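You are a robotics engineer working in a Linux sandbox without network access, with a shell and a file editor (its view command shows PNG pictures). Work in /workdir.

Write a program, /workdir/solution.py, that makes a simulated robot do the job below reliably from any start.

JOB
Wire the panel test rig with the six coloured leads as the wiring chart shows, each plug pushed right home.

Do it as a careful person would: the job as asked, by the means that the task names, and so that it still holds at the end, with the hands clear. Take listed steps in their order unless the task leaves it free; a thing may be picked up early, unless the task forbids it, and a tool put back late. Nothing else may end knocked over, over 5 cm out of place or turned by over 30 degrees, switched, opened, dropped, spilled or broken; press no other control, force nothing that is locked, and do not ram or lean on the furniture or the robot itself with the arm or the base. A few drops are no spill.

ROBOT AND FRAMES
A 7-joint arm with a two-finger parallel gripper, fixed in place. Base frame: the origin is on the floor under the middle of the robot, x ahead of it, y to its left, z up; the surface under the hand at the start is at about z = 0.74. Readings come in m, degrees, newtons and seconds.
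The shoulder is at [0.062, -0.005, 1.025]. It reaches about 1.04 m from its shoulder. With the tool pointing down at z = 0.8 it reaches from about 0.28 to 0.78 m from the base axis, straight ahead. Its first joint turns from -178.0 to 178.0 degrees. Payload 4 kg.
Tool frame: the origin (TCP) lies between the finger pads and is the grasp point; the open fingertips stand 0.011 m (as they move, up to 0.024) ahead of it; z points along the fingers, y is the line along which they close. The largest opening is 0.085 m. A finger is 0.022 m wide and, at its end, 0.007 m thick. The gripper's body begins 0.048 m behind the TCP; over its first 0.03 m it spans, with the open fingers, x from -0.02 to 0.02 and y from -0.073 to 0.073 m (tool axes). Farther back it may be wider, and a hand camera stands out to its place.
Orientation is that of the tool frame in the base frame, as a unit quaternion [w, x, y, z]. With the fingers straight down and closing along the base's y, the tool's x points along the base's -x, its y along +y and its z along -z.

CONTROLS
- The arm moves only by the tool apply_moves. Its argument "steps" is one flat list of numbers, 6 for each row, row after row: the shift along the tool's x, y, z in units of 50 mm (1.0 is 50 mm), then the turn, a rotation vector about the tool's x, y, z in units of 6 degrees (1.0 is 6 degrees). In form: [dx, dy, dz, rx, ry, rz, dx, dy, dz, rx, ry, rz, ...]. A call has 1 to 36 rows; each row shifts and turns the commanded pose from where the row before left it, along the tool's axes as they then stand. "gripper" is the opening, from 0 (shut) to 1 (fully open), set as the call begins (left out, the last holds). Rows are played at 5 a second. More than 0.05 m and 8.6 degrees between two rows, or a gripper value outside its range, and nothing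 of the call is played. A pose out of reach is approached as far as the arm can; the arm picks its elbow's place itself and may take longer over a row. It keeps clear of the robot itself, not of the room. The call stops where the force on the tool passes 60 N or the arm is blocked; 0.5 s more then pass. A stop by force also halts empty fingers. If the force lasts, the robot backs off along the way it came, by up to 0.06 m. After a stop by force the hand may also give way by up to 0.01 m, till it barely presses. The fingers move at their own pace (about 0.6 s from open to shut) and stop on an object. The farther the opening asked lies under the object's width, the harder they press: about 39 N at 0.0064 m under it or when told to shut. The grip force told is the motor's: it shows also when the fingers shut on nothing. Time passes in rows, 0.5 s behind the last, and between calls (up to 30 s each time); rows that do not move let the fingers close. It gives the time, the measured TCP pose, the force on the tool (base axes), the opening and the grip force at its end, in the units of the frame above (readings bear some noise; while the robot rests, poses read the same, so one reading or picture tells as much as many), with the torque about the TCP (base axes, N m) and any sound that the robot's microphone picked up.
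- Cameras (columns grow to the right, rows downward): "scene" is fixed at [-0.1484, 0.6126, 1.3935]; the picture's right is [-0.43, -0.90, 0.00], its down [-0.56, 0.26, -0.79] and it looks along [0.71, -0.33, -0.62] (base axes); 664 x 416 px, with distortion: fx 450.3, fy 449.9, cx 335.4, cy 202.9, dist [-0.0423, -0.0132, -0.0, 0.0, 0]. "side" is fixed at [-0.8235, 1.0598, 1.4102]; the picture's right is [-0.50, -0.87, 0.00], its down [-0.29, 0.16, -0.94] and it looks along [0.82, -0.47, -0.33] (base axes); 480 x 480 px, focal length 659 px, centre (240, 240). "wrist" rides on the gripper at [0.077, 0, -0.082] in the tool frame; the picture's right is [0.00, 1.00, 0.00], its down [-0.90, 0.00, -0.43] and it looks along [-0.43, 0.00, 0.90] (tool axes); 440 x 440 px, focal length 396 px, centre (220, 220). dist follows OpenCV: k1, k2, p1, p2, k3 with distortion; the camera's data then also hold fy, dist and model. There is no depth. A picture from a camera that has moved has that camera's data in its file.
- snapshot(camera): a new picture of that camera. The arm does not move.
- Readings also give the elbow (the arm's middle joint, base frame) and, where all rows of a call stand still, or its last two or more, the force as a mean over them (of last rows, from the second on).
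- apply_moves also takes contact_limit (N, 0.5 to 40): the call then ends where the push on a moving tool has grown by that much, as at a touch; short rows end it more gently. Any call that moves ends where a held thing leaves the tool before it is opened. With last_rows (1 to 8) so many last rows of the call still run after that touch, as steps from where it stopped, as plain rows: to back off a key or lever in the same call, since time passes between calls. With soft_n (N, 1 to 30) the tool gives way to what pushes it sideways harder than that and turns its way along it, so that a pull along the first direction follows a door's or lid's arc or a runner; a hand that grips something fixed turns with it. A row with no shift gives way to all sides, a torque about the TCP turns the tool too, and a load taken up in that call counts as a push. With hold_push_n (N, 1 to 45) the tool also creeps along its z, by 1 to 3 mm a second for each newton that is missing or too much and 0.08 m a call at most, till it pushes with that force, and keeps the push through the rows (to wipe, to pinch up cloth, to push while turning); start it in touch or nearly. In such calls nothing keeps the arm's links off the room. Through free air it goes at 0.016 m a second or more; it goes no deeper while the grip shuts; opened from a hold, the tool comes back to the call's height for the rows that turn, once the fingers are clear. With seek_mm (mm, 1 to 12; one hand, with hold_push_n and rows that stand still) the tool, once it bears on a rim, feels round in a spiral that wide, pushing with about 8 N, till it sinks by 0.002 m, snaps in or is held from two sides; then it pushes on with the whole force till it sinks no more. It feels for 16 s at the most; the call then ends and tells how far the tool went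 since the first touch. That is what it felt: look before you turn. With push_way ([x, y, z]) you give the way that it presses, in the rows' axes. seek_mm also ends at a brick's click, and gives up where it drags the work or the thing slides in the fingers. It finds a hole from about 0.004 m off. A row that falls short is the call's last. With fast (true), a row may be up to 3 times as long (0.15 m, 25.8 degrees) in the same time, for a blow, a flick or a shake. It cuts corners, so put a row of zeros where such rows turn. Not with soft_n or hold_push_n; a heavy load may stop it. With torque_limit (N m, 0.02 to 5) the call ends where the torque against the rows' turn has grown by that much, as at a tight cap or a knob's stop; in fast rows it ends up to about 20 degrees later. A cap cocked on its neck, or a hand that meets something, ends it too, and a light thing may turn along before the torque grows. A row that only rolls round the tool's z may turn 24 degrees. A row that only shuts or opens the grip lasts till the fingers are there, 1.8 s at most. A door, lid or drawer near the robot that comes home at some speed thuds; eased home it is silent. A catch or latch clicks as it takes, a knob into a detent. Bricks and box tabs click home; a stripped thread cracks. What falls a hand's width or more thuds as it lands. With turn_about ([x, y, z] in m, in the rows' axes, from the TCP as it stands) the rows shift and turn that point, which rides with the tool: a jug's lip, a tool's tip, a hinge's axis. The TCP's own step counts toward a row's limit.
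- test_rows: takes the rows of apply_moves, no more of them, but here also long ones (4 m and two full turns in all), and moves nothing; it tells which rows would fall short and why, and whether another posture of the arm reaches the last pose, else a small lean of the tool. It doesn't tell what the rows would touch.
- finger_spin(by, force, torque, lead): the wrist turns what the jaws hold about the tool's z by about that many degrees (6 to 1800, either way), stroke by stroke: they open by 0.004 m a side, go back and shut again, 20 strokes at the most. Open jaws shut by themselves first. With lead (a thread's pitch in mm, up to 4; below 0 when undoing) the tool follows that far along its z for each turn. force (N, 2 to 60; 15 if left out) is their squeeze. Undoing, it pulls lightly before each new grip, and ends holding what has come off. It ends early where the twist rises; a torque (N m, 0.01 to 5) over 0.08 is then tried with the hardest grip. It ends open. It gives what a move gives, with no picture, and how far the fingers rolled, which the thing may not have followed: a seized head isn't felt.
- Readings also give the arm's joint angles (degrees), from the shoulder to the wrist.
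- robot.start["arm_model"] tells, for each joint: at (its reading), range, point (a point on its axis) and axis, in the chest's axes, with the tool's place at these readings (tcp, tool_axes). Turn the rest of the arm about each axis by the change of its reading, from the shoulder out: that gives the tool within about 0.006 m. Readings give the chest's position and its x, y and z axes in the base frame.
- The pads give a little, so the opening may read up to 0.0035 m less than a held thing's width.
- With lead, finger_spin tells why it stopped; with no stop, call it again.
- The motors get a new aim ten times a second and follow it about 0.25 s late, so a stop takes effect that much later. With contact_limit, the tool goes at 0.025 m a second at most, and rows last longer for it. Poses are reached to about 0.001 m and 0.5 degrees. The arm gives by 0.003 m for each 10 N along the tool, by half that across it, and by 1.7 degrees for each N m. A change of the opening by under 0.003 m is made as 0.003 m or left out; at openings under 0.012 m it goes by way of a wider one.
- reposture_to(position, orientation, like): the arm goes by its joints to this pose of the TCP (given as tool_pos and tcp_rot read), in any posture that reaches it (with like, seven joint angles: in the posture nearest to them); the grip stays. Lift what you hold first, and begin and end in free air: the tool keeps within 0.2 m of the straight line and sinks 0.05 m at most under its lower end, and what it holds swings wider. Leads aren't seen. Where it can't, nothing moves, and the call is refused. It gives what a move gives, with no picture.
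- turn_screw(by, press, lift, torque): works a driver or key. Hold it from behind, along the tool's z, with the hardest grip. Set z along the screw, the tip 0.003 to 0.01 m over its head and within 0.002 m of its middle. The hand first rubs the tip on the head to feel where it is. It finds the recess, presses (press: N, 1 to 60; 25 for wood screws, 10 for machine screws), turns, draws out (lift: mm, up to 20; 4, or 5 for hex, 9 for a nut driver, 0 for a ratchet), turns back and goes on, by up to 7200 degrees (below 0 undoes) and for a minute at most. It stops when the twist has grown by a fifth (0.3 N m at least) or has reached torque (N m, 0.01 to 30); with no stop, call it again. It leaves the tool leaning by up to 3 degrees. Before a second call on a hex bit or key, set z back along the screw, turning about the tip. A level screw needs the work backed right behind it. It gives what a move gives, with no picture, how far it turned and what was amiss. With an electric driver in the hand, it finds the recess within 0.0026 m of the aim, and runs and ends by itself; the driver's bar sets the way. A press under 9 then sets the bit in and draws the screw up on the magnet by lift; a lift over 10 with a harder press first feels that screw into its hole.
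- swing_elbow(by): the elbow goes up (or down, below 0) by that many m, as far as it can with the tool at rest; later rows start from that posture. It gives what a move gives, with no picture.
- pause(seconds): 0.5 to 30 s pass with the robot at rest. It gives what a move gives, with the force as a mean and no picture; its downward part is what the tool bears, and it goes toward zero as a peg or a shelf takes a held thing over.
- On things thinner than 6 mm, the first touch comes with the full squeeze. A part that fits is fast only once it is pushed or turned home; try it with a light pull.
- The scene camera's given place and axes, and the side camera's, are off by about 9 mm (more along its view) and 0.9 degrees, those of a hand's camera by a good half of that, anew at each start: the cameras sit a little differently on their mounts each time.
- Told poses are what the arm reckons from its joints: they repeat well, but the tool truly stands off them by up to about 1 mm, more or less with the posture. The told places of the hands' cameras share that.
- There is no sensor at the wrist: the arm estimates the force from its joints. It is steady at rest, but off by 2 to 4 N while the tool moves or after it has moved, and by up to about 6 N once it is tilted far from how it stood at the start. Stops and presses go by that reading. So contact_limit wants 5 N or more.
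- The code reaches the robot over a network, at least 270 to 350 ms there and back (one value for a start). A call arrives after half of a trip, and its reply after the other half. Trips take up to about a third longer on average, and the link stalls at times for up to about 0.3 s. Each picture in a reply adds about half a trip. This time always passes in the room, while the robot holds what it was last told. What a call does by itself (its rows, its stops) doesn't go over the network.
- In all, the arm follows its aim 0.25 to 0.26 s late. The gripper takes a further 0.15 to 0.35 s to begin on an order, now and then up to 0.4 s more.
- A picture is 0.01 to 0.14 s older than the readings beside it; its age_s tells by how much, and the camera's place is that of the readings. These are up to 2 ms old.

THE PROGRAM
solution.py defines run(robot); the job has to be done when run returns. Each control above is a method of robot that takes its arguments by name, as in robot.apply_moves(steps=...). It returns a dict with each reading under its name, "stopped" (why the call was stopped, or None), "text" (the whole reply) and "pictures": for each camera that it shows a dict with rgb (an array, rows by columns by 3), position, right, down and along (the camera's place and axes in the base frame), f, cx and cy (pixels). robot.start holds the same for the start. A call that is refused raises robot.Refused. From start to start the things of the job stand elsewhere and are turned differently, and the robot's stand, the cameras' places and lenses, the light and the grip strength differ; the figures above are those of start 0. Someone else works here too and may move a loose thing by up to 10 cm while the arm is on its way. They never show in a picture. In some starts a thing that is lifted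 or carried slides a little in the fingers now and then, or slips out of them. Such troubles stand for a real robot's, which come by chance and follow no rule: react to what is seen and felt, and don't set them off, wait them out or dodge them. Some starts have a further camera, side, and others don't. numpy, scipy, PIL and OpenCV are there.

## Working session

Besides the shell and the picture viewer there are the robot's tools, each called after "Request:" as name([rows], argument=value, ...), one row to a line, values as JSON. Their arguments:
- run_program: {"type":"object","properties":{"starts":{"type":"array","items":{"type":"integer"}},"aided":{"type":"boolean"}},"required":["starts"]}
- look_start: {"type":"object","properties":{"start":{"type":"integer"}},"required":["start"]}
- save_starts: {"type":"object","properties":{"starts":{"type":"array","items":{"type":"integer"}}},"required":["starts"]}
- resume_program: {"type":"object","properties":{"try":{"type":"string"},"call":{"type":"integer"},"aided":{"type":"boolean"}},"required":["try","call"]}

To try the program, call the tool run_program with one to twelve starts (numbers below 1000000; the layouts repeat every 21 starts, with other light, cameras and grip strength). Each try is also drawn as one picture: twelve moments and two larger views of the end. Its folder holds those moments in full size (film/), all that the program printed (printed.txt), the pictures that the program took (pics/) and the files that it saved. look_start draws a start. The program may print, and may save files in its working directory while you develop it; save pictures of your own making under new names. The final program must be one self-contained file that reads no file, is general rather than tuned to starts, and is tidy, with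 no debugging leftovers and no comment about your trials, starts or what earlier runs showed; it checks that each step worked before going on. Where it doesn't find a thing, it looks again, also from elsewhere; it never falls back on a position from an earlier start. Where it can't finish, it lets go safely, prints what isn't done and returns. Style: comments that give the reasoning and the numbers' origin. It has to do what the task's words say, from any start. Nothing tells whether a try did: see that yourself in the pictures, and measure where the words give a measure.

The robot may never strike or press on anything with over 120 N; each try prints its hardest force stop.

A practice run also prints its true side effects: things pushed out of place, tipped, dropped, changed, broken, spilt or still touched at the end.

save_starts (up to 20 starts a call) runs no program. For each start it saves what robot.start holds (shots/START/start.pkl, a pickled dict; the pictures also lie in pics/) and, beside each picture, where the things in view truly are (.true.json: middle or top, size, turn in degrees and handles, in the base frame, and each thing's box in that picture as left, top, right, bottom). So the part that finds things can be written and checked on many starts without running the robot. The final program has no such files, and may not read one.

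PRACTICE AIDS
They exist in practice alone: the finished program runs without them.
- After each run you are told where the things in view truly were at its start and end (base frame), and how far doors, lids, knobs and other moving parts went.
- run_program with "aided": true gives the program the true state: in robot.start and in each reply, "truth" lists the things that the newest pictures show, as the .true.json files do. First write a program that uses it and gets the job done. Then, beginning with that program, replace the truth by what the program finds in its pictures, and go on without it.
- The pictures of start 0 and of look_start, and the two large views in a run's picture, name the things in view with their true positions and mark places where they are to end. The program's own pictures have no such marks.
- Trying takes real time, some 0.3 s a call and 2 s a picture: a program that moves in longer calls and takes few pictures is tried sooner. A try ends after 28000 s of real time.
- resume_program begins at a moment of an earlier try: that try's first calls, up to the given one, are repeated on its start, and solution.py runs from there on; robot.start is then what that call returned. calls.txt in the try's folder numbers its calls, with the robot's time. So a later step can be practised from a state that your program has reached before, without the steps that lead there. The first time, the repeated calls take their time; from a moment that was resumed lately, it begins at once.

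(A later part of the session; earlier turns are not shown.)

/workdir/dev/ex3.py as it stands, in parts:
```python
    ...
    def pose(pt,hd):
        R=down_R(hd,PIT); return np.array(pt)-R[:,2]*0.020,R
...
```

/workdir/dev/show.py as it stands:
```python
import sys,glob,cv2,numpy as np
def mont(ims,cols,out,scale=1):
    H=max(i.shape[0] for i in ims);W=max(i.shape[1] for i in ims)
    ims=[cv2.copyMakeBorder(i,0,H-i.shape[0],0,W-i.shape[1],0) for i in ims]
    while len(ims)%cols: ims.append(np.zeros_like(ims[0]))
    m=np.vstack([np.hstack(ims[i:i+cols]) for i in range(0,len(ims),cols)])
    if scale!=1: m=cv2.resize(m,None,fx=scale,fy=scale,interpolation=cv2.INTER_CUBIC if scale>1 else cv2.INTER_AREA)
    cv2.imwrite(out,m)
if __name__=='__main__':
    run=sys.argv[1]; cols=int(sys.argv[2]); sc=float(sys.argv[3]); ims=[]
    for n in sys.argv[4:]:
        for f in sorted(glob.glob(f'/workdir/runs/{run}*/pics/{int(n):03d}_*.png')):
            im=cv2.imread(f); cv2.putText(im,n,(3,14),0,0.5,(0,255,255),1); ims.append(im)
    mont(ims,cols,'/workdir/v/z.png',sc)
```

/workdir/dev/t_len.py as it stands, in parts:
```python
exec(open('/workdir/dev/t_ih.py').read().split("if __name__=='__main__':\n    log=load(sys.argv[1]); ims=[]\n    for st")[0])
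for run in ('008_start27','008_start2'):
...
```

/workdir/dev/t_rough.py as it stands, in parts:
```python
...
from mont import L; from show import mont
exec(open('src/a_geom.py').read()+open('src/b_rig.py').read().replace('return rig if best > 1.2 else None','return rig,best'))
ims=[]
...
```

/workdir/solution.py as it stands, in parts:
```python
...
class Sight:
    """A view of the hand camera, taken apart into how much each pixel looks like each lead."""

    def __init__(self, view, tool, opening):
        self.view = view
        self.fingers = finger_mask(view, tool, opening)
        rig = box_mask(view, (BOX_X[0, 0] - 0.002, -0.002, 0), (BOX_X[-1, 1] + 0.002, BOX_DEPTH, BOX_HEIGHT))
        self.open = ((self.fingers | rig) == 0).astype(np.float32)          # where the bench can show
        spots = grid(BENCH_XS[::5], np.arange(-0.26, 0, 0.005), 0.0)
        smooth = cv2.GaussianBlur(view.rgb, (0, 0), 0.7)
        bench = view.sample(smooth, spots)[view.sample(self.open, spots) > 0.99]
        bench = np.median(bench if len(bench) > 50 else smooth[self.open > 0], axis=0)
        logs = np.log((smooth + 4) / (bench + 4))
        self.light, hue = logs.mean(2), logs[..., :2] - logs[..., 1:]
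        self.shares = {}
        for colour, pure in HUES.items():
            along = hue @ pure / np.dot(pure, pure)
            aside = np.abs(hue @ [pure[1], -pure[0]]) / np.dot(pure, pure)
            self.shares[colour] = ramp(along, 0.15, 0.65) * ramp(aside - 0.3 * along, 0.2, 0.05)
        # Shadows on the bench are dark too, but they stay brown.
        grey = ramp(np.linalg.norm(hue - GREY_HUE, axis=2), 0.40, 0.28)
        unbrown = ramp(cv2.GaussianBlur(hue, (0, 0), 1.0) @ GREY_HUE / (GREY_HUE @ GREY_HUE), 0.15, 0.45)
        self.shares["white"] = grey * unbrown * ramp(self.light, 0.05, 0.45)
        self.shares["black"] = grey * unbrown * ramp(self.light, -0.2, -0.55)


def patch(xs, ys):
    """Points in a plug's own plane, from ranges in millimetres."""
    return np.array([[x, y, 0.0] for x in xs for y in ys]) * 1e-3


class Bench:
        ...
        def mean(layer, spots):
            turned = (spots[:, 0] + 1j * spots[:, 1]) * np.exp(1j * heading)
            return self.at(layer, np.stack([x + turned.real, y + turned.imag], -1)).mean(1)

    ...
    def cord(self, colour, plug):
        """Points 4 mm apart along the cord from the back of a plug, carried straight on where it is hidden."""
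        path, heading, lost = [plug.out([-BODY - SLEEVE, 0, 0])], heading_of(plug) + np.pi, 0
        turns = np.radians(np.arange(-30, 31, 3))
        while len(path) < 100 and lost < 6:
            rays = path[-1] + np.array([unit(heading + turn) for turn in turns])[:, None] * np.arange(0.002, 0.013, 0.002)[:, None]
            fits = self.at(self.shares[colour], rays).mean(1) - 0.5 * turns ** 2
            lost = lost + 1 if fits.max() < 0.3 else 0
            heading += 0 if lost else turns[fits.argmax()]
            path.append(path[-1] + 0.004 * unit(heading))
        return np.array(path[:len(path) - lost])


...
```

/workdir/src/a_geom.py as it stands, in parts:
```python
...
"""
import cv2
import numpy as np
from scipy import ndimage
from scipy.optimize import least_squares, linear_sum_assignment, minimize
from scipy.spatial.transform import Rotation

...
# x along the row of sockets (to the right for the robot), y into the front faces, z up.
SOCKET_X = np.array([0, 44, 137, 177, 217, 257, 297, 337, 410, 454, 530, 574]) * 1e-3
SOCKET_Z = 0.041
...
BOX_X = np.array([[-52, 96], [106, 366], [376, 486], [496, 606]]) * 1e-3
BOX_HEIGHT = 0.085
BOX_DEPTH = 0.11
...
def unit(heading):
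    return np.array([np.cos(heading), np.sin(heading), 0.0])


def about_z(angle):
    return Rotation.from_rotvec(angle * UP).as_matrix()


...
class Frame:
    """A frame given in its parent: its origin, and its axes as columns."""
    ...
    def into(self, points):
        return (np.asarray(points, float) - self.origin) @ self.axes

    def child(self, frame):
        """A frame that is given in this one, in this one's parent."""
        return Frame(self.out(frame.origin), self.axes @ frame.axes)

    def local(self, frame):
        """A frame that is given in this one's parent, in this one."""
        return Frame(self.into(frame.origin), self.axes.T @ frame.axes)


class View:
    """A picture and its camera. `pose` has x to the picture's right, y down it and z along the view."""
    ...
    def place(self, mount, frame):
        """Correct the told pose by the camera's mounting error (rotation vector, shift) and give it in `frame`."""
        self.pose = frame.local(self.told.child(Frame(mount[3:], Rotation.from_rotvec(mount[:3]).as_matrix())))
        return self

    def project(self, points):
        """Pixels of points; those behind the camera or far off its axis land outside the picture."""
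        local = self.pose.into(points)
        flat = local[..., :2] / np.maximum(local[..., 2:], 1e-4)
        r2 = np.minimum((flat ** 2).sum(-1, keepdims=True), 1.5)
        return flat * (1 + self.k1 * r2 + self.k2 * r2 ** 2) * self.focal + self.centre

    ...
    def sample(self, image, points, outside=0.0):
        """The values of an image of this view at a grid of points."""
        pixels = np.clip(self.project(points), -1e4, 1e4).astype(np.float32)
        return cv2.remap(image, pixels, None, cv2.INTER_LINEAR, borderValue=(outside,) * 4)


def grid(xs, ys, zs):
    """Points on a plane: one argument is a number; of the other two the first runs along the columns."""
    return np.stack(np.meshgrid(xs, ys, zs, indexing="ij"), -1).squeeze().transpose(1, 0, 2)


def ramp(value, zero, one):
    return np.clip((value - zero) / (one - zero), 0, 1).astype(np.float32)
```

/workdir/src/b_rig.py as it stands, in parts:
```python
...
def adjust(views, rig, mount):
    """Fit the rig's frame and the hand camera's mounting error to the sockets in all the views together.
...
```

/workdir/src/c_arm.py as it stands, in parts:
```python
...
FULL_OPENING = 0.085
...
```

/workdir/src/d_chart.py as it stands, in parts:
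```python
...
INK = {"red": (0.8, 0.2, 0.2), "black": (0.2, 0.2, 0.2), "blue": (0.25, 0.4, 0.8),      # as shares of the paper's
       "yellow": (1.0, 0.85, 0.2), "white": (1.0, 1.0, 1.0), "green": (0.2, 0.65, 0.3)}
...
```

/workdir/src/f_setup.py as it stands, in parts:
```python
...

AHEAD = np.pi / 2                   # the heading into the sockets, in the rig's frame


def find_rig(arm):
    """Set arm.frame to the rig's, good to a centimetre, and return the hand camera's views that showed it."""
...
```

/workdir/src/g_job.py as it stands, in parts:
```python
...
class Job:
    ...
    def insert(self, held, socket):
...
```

```bash
cd /workdir && python - <<'EOF'
s=open('src/a_geom.py').read()
s=s.replace('''import cv2
import numpy as np
from scipy import ndimage
from scipy.optimize import least_squares, linear_sum_assignment, minimize
''','''from collections import namedtuple
from functools import lru_cache

import cv2
import numpy as np
from scipy import ndimage
from scipy.optimize import least_squares, linear_sum_assignment, minimize
from scipy.spatial.distance import cdist
''')
open('src/a_geom.py','w').write(s)
EOF
cat > src/e_leads.py <<'EOF'
# ---------------------------------------------------------------------------------------- seeing the leads

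# A lead, measured in rectified pictures. A plug's frame has its origin on the body's front, which meets the
# socket when the plug is home; x points to the pin's tip, z up.
CORD = 0.40
PIN = 0.017
BODY = 0.028
SLEEVE = 0.0103                     # the tapered piece between body and cord
PLUG_RADIUS = 0.0059                # also the height of a lying plug's axis
PROFILE = [[(0.0, 0.0056), (-0.0004, PLUG_RADIUS), (-BODY + 0.0004, PLUG_RADIUS), (-BODY, 0.0056)],
           [(-BODY, 0.0043), (-BODY - SLEEVE, 0.0028)],
           [(-BODY - SLEEVE, 0.0022), (-BODY - SLEEVE - 0.006, 0.0022)],
           [(0.0, 0.002), (PIN - 0.004, 0.002), (PIN, 0.0006)]]     # body, sleeve, cord, pin as (x, radius)
# Hues as (log red/green, log green/blue), each colour first divided by the bench's. That cancels light and cast.
HUES = {"red": (1.04, -0.1), "blue": (-0.67, -0.81), "yellow": (-0.04, 1.3), "green": (-1.2, 0.66)}
GREY_HUE = np.array([-0.185, -0.16])
# Maps of the bench have cells of 1 mm, and reach well beyond the rig on both sides.
CELL = 0.001
MAP_CORNER, MAP_SIZE = np.array([-0.3, -0.44]), (1200, 500)

Plug = namedtuple("Plug", "colour frame score")


def plug_frame(x, y, heading, z=PLUG_RADIUS):
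    return Frame([x, y, z], about_z(heading))


def seat(socket):
    return plug_frame(SOCKET_X[socket], 0.0, AHEAD, SOCKET_Z)


def heading_of(frame):
    return np.arctan2(frame.axes[1, 0], frame.axes[0, 0])


def patch(xs, ys):
    """Points in a plug's own plane, from ranges in millimetres."""
    return np.array([[x, y, 0.0] for x in xs for y in ys]) * 1e-3


def on_map(layer, points):
    cells = (points[..., :2] - MAP_CORNER) / CELL
    return ndimage.map_coordinates(layer, (cells[..., 1], cells[..., 0]), order=1, output=np.float32, mode="nearest")


def rings(piece, grow=0.0):
    angles = np.linspace(0, 2 * np.pi, 24, endpoint=False)
    return np.vstack([np.c_[np.full(24, x + end), (radius + grow) * np.cos(angles), (radius + grow) * np.sin(angles)]
                      for x, radius in piece for end in {-grow, grow}])


def hull(pixels):
    return cv2.convexHull(np.clip(pixels, -3000, 3000).astype(np.float32))[:, 0]


def paint(image, pixels, value):
    cv2.fillConvexPoly(image, np.round(hull(pixels) * 16).astype(np.int32), value, shift=4)


def paint_plug(image, project, plug, grow, value):
    for piece in PROFILE:
        paint(image, project(plug.out(rings(piece, grow))), value)


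def map_cells(points):
    return (points[:, :2] - MAP_CORNER) / CELL


def corners(xs, ys, zs):
    return np.array([[x, y, z] for x in xs for y in ys for z in zs])


class Sight:
    """A view of the hand camera, taken apart into how much each pixel looks like each lead."""

    def __init__(self, view, tool, opening, seated):
        self.view = view
        self.open = np.ones(view.rgb.shape[:2], np.float32)                 # 1 where the bench can show
        reach = 0.011 + 0.014 * (1 - (opening / FULL_OPENING) ** 2)         # the fingertips advance as they shut
        for side in (-1, 1):
            for depth, thickness, front, back in ((0.012, 0.008, 0.001, -0.04), (0.012, 0.016, -0.005, -0.04),
                                                  (0.021, 0.04, -0.033, -0.06)):        # pad, finger, links
                block = corners((-depth, depth), side * (opening / 2 + np.array([-0.0005, thickness])),
                                (reach + back, reach + front))
                paint(self.open, view.project(tool.out(block)), 0)
        for left, right in BOX_X:
            paint(self.open, view.project(corners((left - 0.007, right + 0.007), (-0.002, BOX_DEPTH), (0, BOX_HEIGHT))), 0)
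        for socket in seated:
            paint_plug(self.open, view.project, seat(socket), 0.002, 0)

        smooth = cv2.GaussianBlur(view.rgb, (0, 0), 0.7)
        spots = grid(np.arange(-0.2, 0.8, 0.005), np.arange(-0.28, 0, 0.005), 0.0)
        bench = view.sample(smooth, spots)[view.sample(self.open, spots) > 0.99]
        bench = np.median(bench if len(bench) > 50 else smooth[self.open > 0], axis=0)
        logs = np.log((smooth + 4) / (bench + 4))
        light, hue = logs.mean(2), logs[..., :2] - logs[..., 1:]
        self.shares = {}
        for colour, pure in HUES.items():
            along = hue @ pure / np.dot(pure, pure)
            aside = np.abs(hue @ [pure[1], -pure[0]]) / np.dot(pure, pure)
            self.shares[colour] = ramp(along, 0.15, 0.65) * ramp(aside - 0.3 * along, 0.2, 0.05)
        # Shadows on the bench are dark too, but they stay brown.
        grey = ramp(np.linalg.norm(hue - GREY_HUE, axis=2), 0.40, 0.28)
        unbrown = cv2.GaussianBlur(hue, (0, 0), 1.0) @ GREY_HUE / (GREY_HUE @ GREY_HUE)
        self.shares["white"] = grey * ramp(unbrown, 0.3, 0.6) * ramp(light, -0.4, -0.05)
        self.shares["black"] = grey * ramp(unbrown, 0.15, 0.45) * ramp(light, -0.25, -0.55)
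        self.found = {}

    def flat(self, image, height, outside=0):
        """An image of this view as a map of the level plane at `height`."""
        view = self.view
        plane = np.array([[CELL, 0, 0], [0, CELL, 0], [*MAP_CORNER, height] - view.pose.origin]).T
        lens = np.array([[view.focal[0], 0, view.centre[0]], [0, view.focal[1], view.centre[1]], [0, 0, 1]])
        return cv2.warpPerspective(image, lens @ view.pose.axes.T @ plane, MAP_SIZE,
                                   flags=cv2.INTER_LINEAR | cv2.WARP_INVERSE_MAP, borderValue=outside)

    def plugs(self, colour):
        """The plugs of a colour that seem to lie on the bench."""
        if colour not in self.found:
            own = self.shares[colour] * self.open
            hidden = np.maximum(np.max(list(self.shares.values()), axis=0), 1 - self.open) - own
            self.found[colour] = find_plugs(colour, self.flat(own, PLUG_RADIUS), self.flat(hidden, PLUG_RADIUS, 1))
        return self.found[colour]


# Where a plug shows its colour and where it doesn't, with weights. Only at its back does the colour go on.
PLUG_PATTERN = [(patch(range(-27, 0, 2), (-4, -2, 0, 2, 4)), 0.8),
                (patch(range(-41, -29, 2), (-1.5, 0, 1.5)), 0.2),
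                (np.vstack([patch(range(-27, 0, 3), (-8.5, 8.5)), patch((-40, -38, -36), (-5.5, 5.5))]), -0.6),
                (patch(range(5, 20, 3), (-4, -2, 0, 2, 4)), -0.5)]


def plug_scores(own, hidden, poses):
    """For poses (x, y, heading): near 1 for a plug, about 0.4 for a cord. Hidden cells count half."""
    scores = 0
    for spots, weight in PLUG_PATTERN:
        turned = poses[:, :1] + 1j * poses[:, 1:2] + (spots[:, 0] + 1j * spots[:, 1]) * np.exp(1j * poses[:, 2:])
        points = np.stack([turned.real, turned.imag], -1)
        scores = scores + weight * (on_map(own, points) + (0.5 if weight > 0 else 0.1) * on_map(hidden, points)).mean(1)
    return scores


def find_plugs(colour, own, hidden):
    # A disc 9 mm across fits into a plug's body but not into a cord.
    disc = cv2.getStructuringElement(cv2.MORPH_ELLIPSE, (9, 9))
    thick = cv2.filter2D(own, -1, disc / disc.sum())
    steps = np.stack(np.meshgrid(*[np.arange(-2, 3)] * 3), -1).reshape(-1, 3) * [0.001, 0.001, 0.045]
    found = []
    for _ in range(6):
        _, peak, _, cell = cv2.minMaxLoc(thick)
        if peak < 0.8:
            break
        x, y = MAP_CORNER + CELL * np.array(cell)
        poses = np.array([[x + back * np.cos(heading) - side * np.sin(heading),
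                           y + back * np.sin(heading) + side * np.cos(heading), heading]
                          for heading in np.radians(np.arange(0, 360, 10))
                          for back in np.arange(0.001, 0.032, 0.003) for side in (-0.0015, 0.0015)])
        for size in (1.0, 0.5):
            poses = poses[plug_scores(own, hidden, poses).argmax()] + size * steps
        scores = plug_scores(own, hidden, poses)
        plug = Plug(colour, plug_frame(*poses[scores.argmax()]), float(scores.max()))
        if plug.score > 0.68 and not any(same_plug(other, plug) for other in found):
            found.append(plug)
            paint_plug(thick, map_cells, plug.frame, 0.002, 0)
        cv2.circle(thick, cell, 8, 0, -1)
    return found


def same_plug(one, other):
    """Whether the middle of the other's body lies in the one, give or take a centimetre along it."""
    x, y, _ = one.frame.into(other.frame.out([-BODY / 2, 0, 0]))
    return one.colour == other.colour and -BODY - 0.02 < x < 0.015 and abs(y) < 0.009


class Bench:
    """The loose plugs, and a plan of the cords, from several sights."""

    def __init__(self, sights, plugs):
        self.sights, self.plugs = sights, plugs
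        # The stiff cords arch through the air as high as the sockets. A cord is at a point in space only if every
        # sight that sees the point shows the cord there; the plan is all such points, seen from straight above.
        self.cords = {}
        layers = []
        for sight in sights:
            shown = {colour: (255 * share * sight.open).astype(np.uint8) for colour, share in sight.shares.items()}
            for plug in plugs:
                paint_plug(shown[plug.colour], sight.view.project, plug.frame, 0.0025, 0)
            layers.append(shown)
        for height in np.arange(0.002, 0.052, 0.004):
            unseen = [sight.flat((255 - 255 * sight.open).astype(np.uint8), height, 255) for sight in sights]
            for colour in INK:
                maps = [sight.flat(shown[colour], height) for sight, shown in zip(sights, layers)]
                there = np.minimum(np.max(maps, axis=0), np.maximum(maps, unseen).min(axis=0))
                self.cords[colour] = np.maximum(self.cords.get(colour, there), there)
            if height < 0.004:
                self.unseen = np.min(unseen, axis=0) > 127
        # Fringes of colour along edges are thinner than any cord.
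        self.cords = {colour: cv2.morphologyEx((plan > 110).astype(np.uint8), cv2.MORPH_OPEN, np.ones((3, 3)))
                      for colour, plan in self.cords.items()}

    def taken(self, but, cord_too=False):
        """A map of all that lies about, but for one plug, and for its cord if so asked."""
        taken = np.max([plan for colour, plan in self.cords.items() if not (cord_too and colour == but.colour)], axis=0)
        for plug in self.plugs:
            if not same_plug(plug, but):
                paint_plug(taken, map_cells, plug.frame, 0.0005, 1)
        return taken

    def points(self, colour):
        return MAP_CORNER + 3 * CELL * np.argwhere(self.cords[colour][::3, ::3])[:, ::-1]

    def follow_cord(self, plug):
        """Points 4 mm apart along the cord from the back of a plug, carried straight on where it is hidden."""
        ridge = cv2.GaussianBlur(self.cords[plug.colour].astype(np.float32), (0, 0), 1.5)
        path = [plug.frame.out([-BODY - SLEEVE - 0.004 * k, 0, 0]) for k in range(2)]
        heading, turns, lost = heading_of(plug.frame) + np.pi, np.radians(np.arange(-30, 31, 3)), 0
        while len(path) < CORD / 0.004 and lost < 6:
            ways = np.array([unit(heading + turn) for turn in turns])
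            fits = on_map(ridge, path[-1] + ways[:, None] * np.arange(0.002, 0.013, 0.002)[:, None]).mean(1) - 0.5 * turns ** 2
            lost = lost + 1 if fits.max() < 0.25 else 0
            heading += 0 if lost else turns[fits.argmax()]
            path.append(path[-1] + 0.004 * unit(heading))
        return np.array(path[:len(path) - lost])


# How far off its guess a plug may be (along, across, up, pitch, yaw), and in what steps that is searched.
# Between the pads it can slide and pitch, on the bench shift and turn, in a socket only stand out.
FREEDOM = {"held": ((0.006, 0.001, 0.002, 0.15, 0.03), ((-12, 12), (-1, 1), (-2, 2), (-12, 12), (0, 0))),
           "lying": ((0.004, 0.002, 0.0002, 0.01, 0.1), ((-6, 6), (-2, 2), (0, 0), (0, 0), (-2, 2))),
           "seated": ((0.012, 0.001, 0.0001, 0.005, 0.02), ((-16, 2), (-2, 2), (0, 0), (0, 0), (0, 0)))}
SEARCH_STEPS = (0.001, 0.0007, 0.002, 0.035, 0.03)


def rim_points(view, plug):
    """Points of a plug (in its frame) that lie on its outline in the picture, and the outline's outward normals."""
    points, normals = [], []
    shapes = [hull(view.project(plug.out(rings(piece)))) for piece in PROFILE[:3]]
    for piece, shape in zip(PROFILE[:2], shapes):
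        ring = rings(piece)
        pixels = view.project(plug.out(ring))
        order = cv2.convexHull(pixels.astype(np.float32), returnPoints=False)[:, 0]
        order = np.r_[order, order[0]]
        lengths = np.r_[0, np.cumsum(np.linalg.norm(np.diff(pixels[order], axis=0), axis=1))]
        rim = np.stack([np.interp(np.arange(0, lengths[-1], 1.5), lengths, ring[order, k]) for k in range(3)], 1)
        pixels = view.project(plug.out(rim))
        normal = (np.roll(pixels, -1, 0) - np.roll(pixels, 1, 0))[:, ::-1] * [1, -1]
        normal *= np.sign(np.sum(normal * (pixels - pixels.mean(0)))) / np.linalg.norm(normal, axis=1, keepdims=True)
        bare = [all(cv2.pointPolygonTest(other, tuple(map(float, pixel)), True) < -1
                    for other in shapes if other is not shape) for pixel in pixels]
        points.append(rim[bare])
        normals.append(normal[bare])
    return np.vstack(points), np.vstack(normals)


def nudged(plug, change):
    """A plug's frame after a shift (3 values), a pitch and a yaw about the middle of its body."""
    middle = np.array([-BODY / 2, 0, 0])
    turn = Rotation.from_rotvec([0, change[3], change[4]]).as_matrix()
    return plug.child(Frame(middle + change[:3] - turn @ middle, turn))


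def fit_outline(sight, colour, plug, state):
    """The pose near `plug` whose outline lies on the edges in the picture, and how clear those are (0 to 1).

    One picture is enough: the plug's length in it tells its pitch, and its width how far it is from the camera.
    """
    view = sight.view
    image = np.sqrt(cv2.GaussianBlur(view.rgb, (0, 0), 0.8) / view.rgb.mean())
    own = cv2.dilate(sight.shares[colour], np.ones((3, 3)))
    usual, counts = map(np.array, FREEDOM[state])
    changes = np.stack(np.meshgrid(*[np.arange(low, high + 1) for low, high in counts]), -1).reshape(-1, 5) * SEARCH_STEPS

    def clarity(changes, reach):
        pixels = view.project([nudged(plug, change).out(points) for change in changes])
        inner, outer, deep = (np.float32(pixels + distance * normals) for distance in (-reach, reach, -reach - 1))
        contrast = cv2.remap(image, inner, None, cv2.INTER_LINEAR) - cv2.remap(image, outer, None, cv2.INTER_LINEAR)
        return np.tanh(np.linalg.norm(contrast, axis=2) / 0.35) * cv2.remap(own, deep, None, cv2.INTER_LINEAR) @ weights

    best = np.zeros(5)
    for rough in (True, False):
        points, normals = rim_points(view, nudged(plug, best))
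        weights = 0.25 + np.abs(normals[:, 1])                              # the long sides tell little of the length
        if state == "held":
            weights[(np.abs(points[:, 1]) > 0.005) & (points[:, 0] > 0.001 - BODY)] = 0       # and sink into the pads
        weights /= weights.sum()
        if rough:
            best = changes[np.argmax(clarity(changes, 2.0) - 0.01 * ((changes / usual) ** 2).sum(1))]
        best = usual * minimize(lambda x: 0.01 * x @ x - clarity([x * usual], 1.0)[0], best / usual, method="Nelder-Mead",
                                options={"initial_simplex": best / usual + 0.2 * np.eye(6, 5), "xatol": 0.01}).x
    return nudged(plug, best), clarity([best], 1.5)[0]


EOF
python - <<'EOF'
s=open('/workdir/src/f_setup.py').read()
s=s.replace('''AHEAD = np.pi / 2                   # the heading into the sockets, in the rig's frame


''','')
open('/workdir/src/f_setup.py','w').write(s)
s=open('/workdir/src/a_geom.py').read()
s=s.replace('''SOCKET_X =''','''AHEAD = np.pi / 2                   # the heading into the sockets
SOCKET_X =''',1)
open('/workdir/src/a_geom.py','w').write(s)
EOF
cat > dev/lib.py <<'EOF'
import sys,pickle,glob,time; sys.path.insert(0,'/workdir/dev')
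from show import mont
for _f in sorted(glob.glob('/workdir/src/*.py')): exec(compile(open(_f).read(),_f,'exec'))
np.set_printoptions(suppress=True,precision=4,linewidth=200)
def load(run): return pickle.load(open(glob.glob(f'/workdir/runs/{run}/log.pkl')[0],'rb'))
def V(e,ref=None):
    ref=ref or e
    return View(e['pic']).place(ref['mount'],Frame(*ref['frame']))
def bgr(x): return np.clip(x,0,255).astype(np.uint8)[:,:,::-1].copy()
def recal(log):
    views=[V(e,log[-1]) for e in log[:9]]; rig=Frame(*log[-1]['frame']); mount=log[-1]['mount']
    for _ in range(2): rig,mount,seen,mis=adjust(views,rig,mount)
    for e in log: e['frame']=(rig.origin,rig.axes); e['mount']=mount
    return views
PAL=dict(red=(255,0,0),blue=(0,80,255),yellow=(255,255,0),green=(0,255,0),white=(255,255,255),black=(255,0,255))
def tool(e): return Frame(*e['frame']).local(Frame(*e['told']))
def sight(e): return Sight(V(e),tool(e),e['width'],e['info'].get('seated',[]))
def vis(s):
    o=sum(s.shares[c][...,None]*np.array(PAL[c]) for c in PAL); o=o*(0.35+0.65*s.open[...,None]); return bgr(o)
def crop(e,plug=None,box=(170,440,150,290),sc=1.5):
    v=V(e); im=bgr(v.rgb)[box[0]:box[1],box[2]:box[3]]; im=cv2.resize(im,None,fx=sc,fy=sc,interpolation=cv2.INTER_CUBIC)
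    if plug is not None:
        for piece in PROFILE:
            o=(hull(v.project(plug.out(rings(piece))))-[box[2],box[0]]+0.5)*sc-0.5
            cv2.polylines(im,[np.round(o*16).astype(np.int32)],True,(255,255,0),1,cv2.LINE_AA,4)
    return im
def bvis(b,trace=True):
    o=sum(b.cords[c][...,None]*np.array(PAL[c]) for c in PAL)*0.7+b.unseen[...,None]*40; im=bgr(o)
    for p in b.plugs:
        paint_plug(im,map_cells,p.frame,0,PAL[p.colour][::-1])
        if trace:
            for q in map_cells(b.follow_cord(p))[:60:2]: cv2.circle(im,(int(q[0]),int(q[1])),1,(0,128,255),-1)
    return im[::-1][30:420,180:1020].copy()
def label_(im,t): cv2.putText(im,str(t),(3,14),0,0.5,(0,255,255),1); return im
def surveys(log):
    out=[];cur=[]
    for i,e in enumerate(log+[dict(stack=[])]):
        if 'survey' in e['stack'] and (not cur or e['info'].get('round')==log[cur[0]]['info'].get('round')): cur.append(i)
        else:
            if cur: out.append(cur)
            cur=[i] if 'survey' in e['stack'] else []
    return out
EOF
cat > dev/t_b.py <<'EOF'
exec(open('/workdir/dev/lib.py').read())
ims=[]
for run,idx in (('008_start2',(11,12,13,14)),('009_start4',(91,92,93)),('009_start4',(134,135,136)),('009_start27',(106,107,108,109))):
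    log=load(run)
    if run[2]=='8': recal(log)
    t=time.time(); ss=[sight(log[i]) for i in idx]; t1=time.time(); ps=[]
    for p in sorted([p for s in ss for c in INK for p in s.plugs(c)],key=lambda p:-p.score):
        if not any(same_plug(q,p) for q in ps): ps.append(p)
    t2=time.time(); b=Bench(ss,ps); print([(p.colour,round(p.score,2),round(p.frame.origin[0]*1e3)) for p in ps],t1-t,t2-t1,time.time()-t2); ims.append(bvis(b))
mont(ims,2,'v/z.png',0.9)
EOF
python dev/t_b.py
```

```text
[('red', 0.99, 227), ('red', 0.99, 159), ('yellow', 0.99, 427), ('yellow', 0.99, 493), ('green', 0.99, 304), ('green', 0.98, 364), ('blue', 0.98, 196), ('black', 0.98, -42), ('black', 0.97, 15), ('blue', 0.96, 260), ('white', 0.91, 553), ('white', 0.89, 611)] 0.08824563026428223 0.37542152404785156 0.5893549919128418
[('yellow', 0.98, 487), ('green', 0.98, 377), ('blue', 0.95, 278), ('white', 0.86, 561)] 0.08958196640014648 0.1895437240600586 0.44000959396362305
[('blue', 0.98, 279), ('yellow', 0.81, 418), ('yellow', 0.73, 423), ('yellow', 0.73, 398)] 0.05781888961791992 0.3408653736114502 0.41955065727233887
[('yellow', 0.97, 405), ('yellow', 0.96, 470)] 0.07224321365356445 0.21814870834350586 0.5533196926116943
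```

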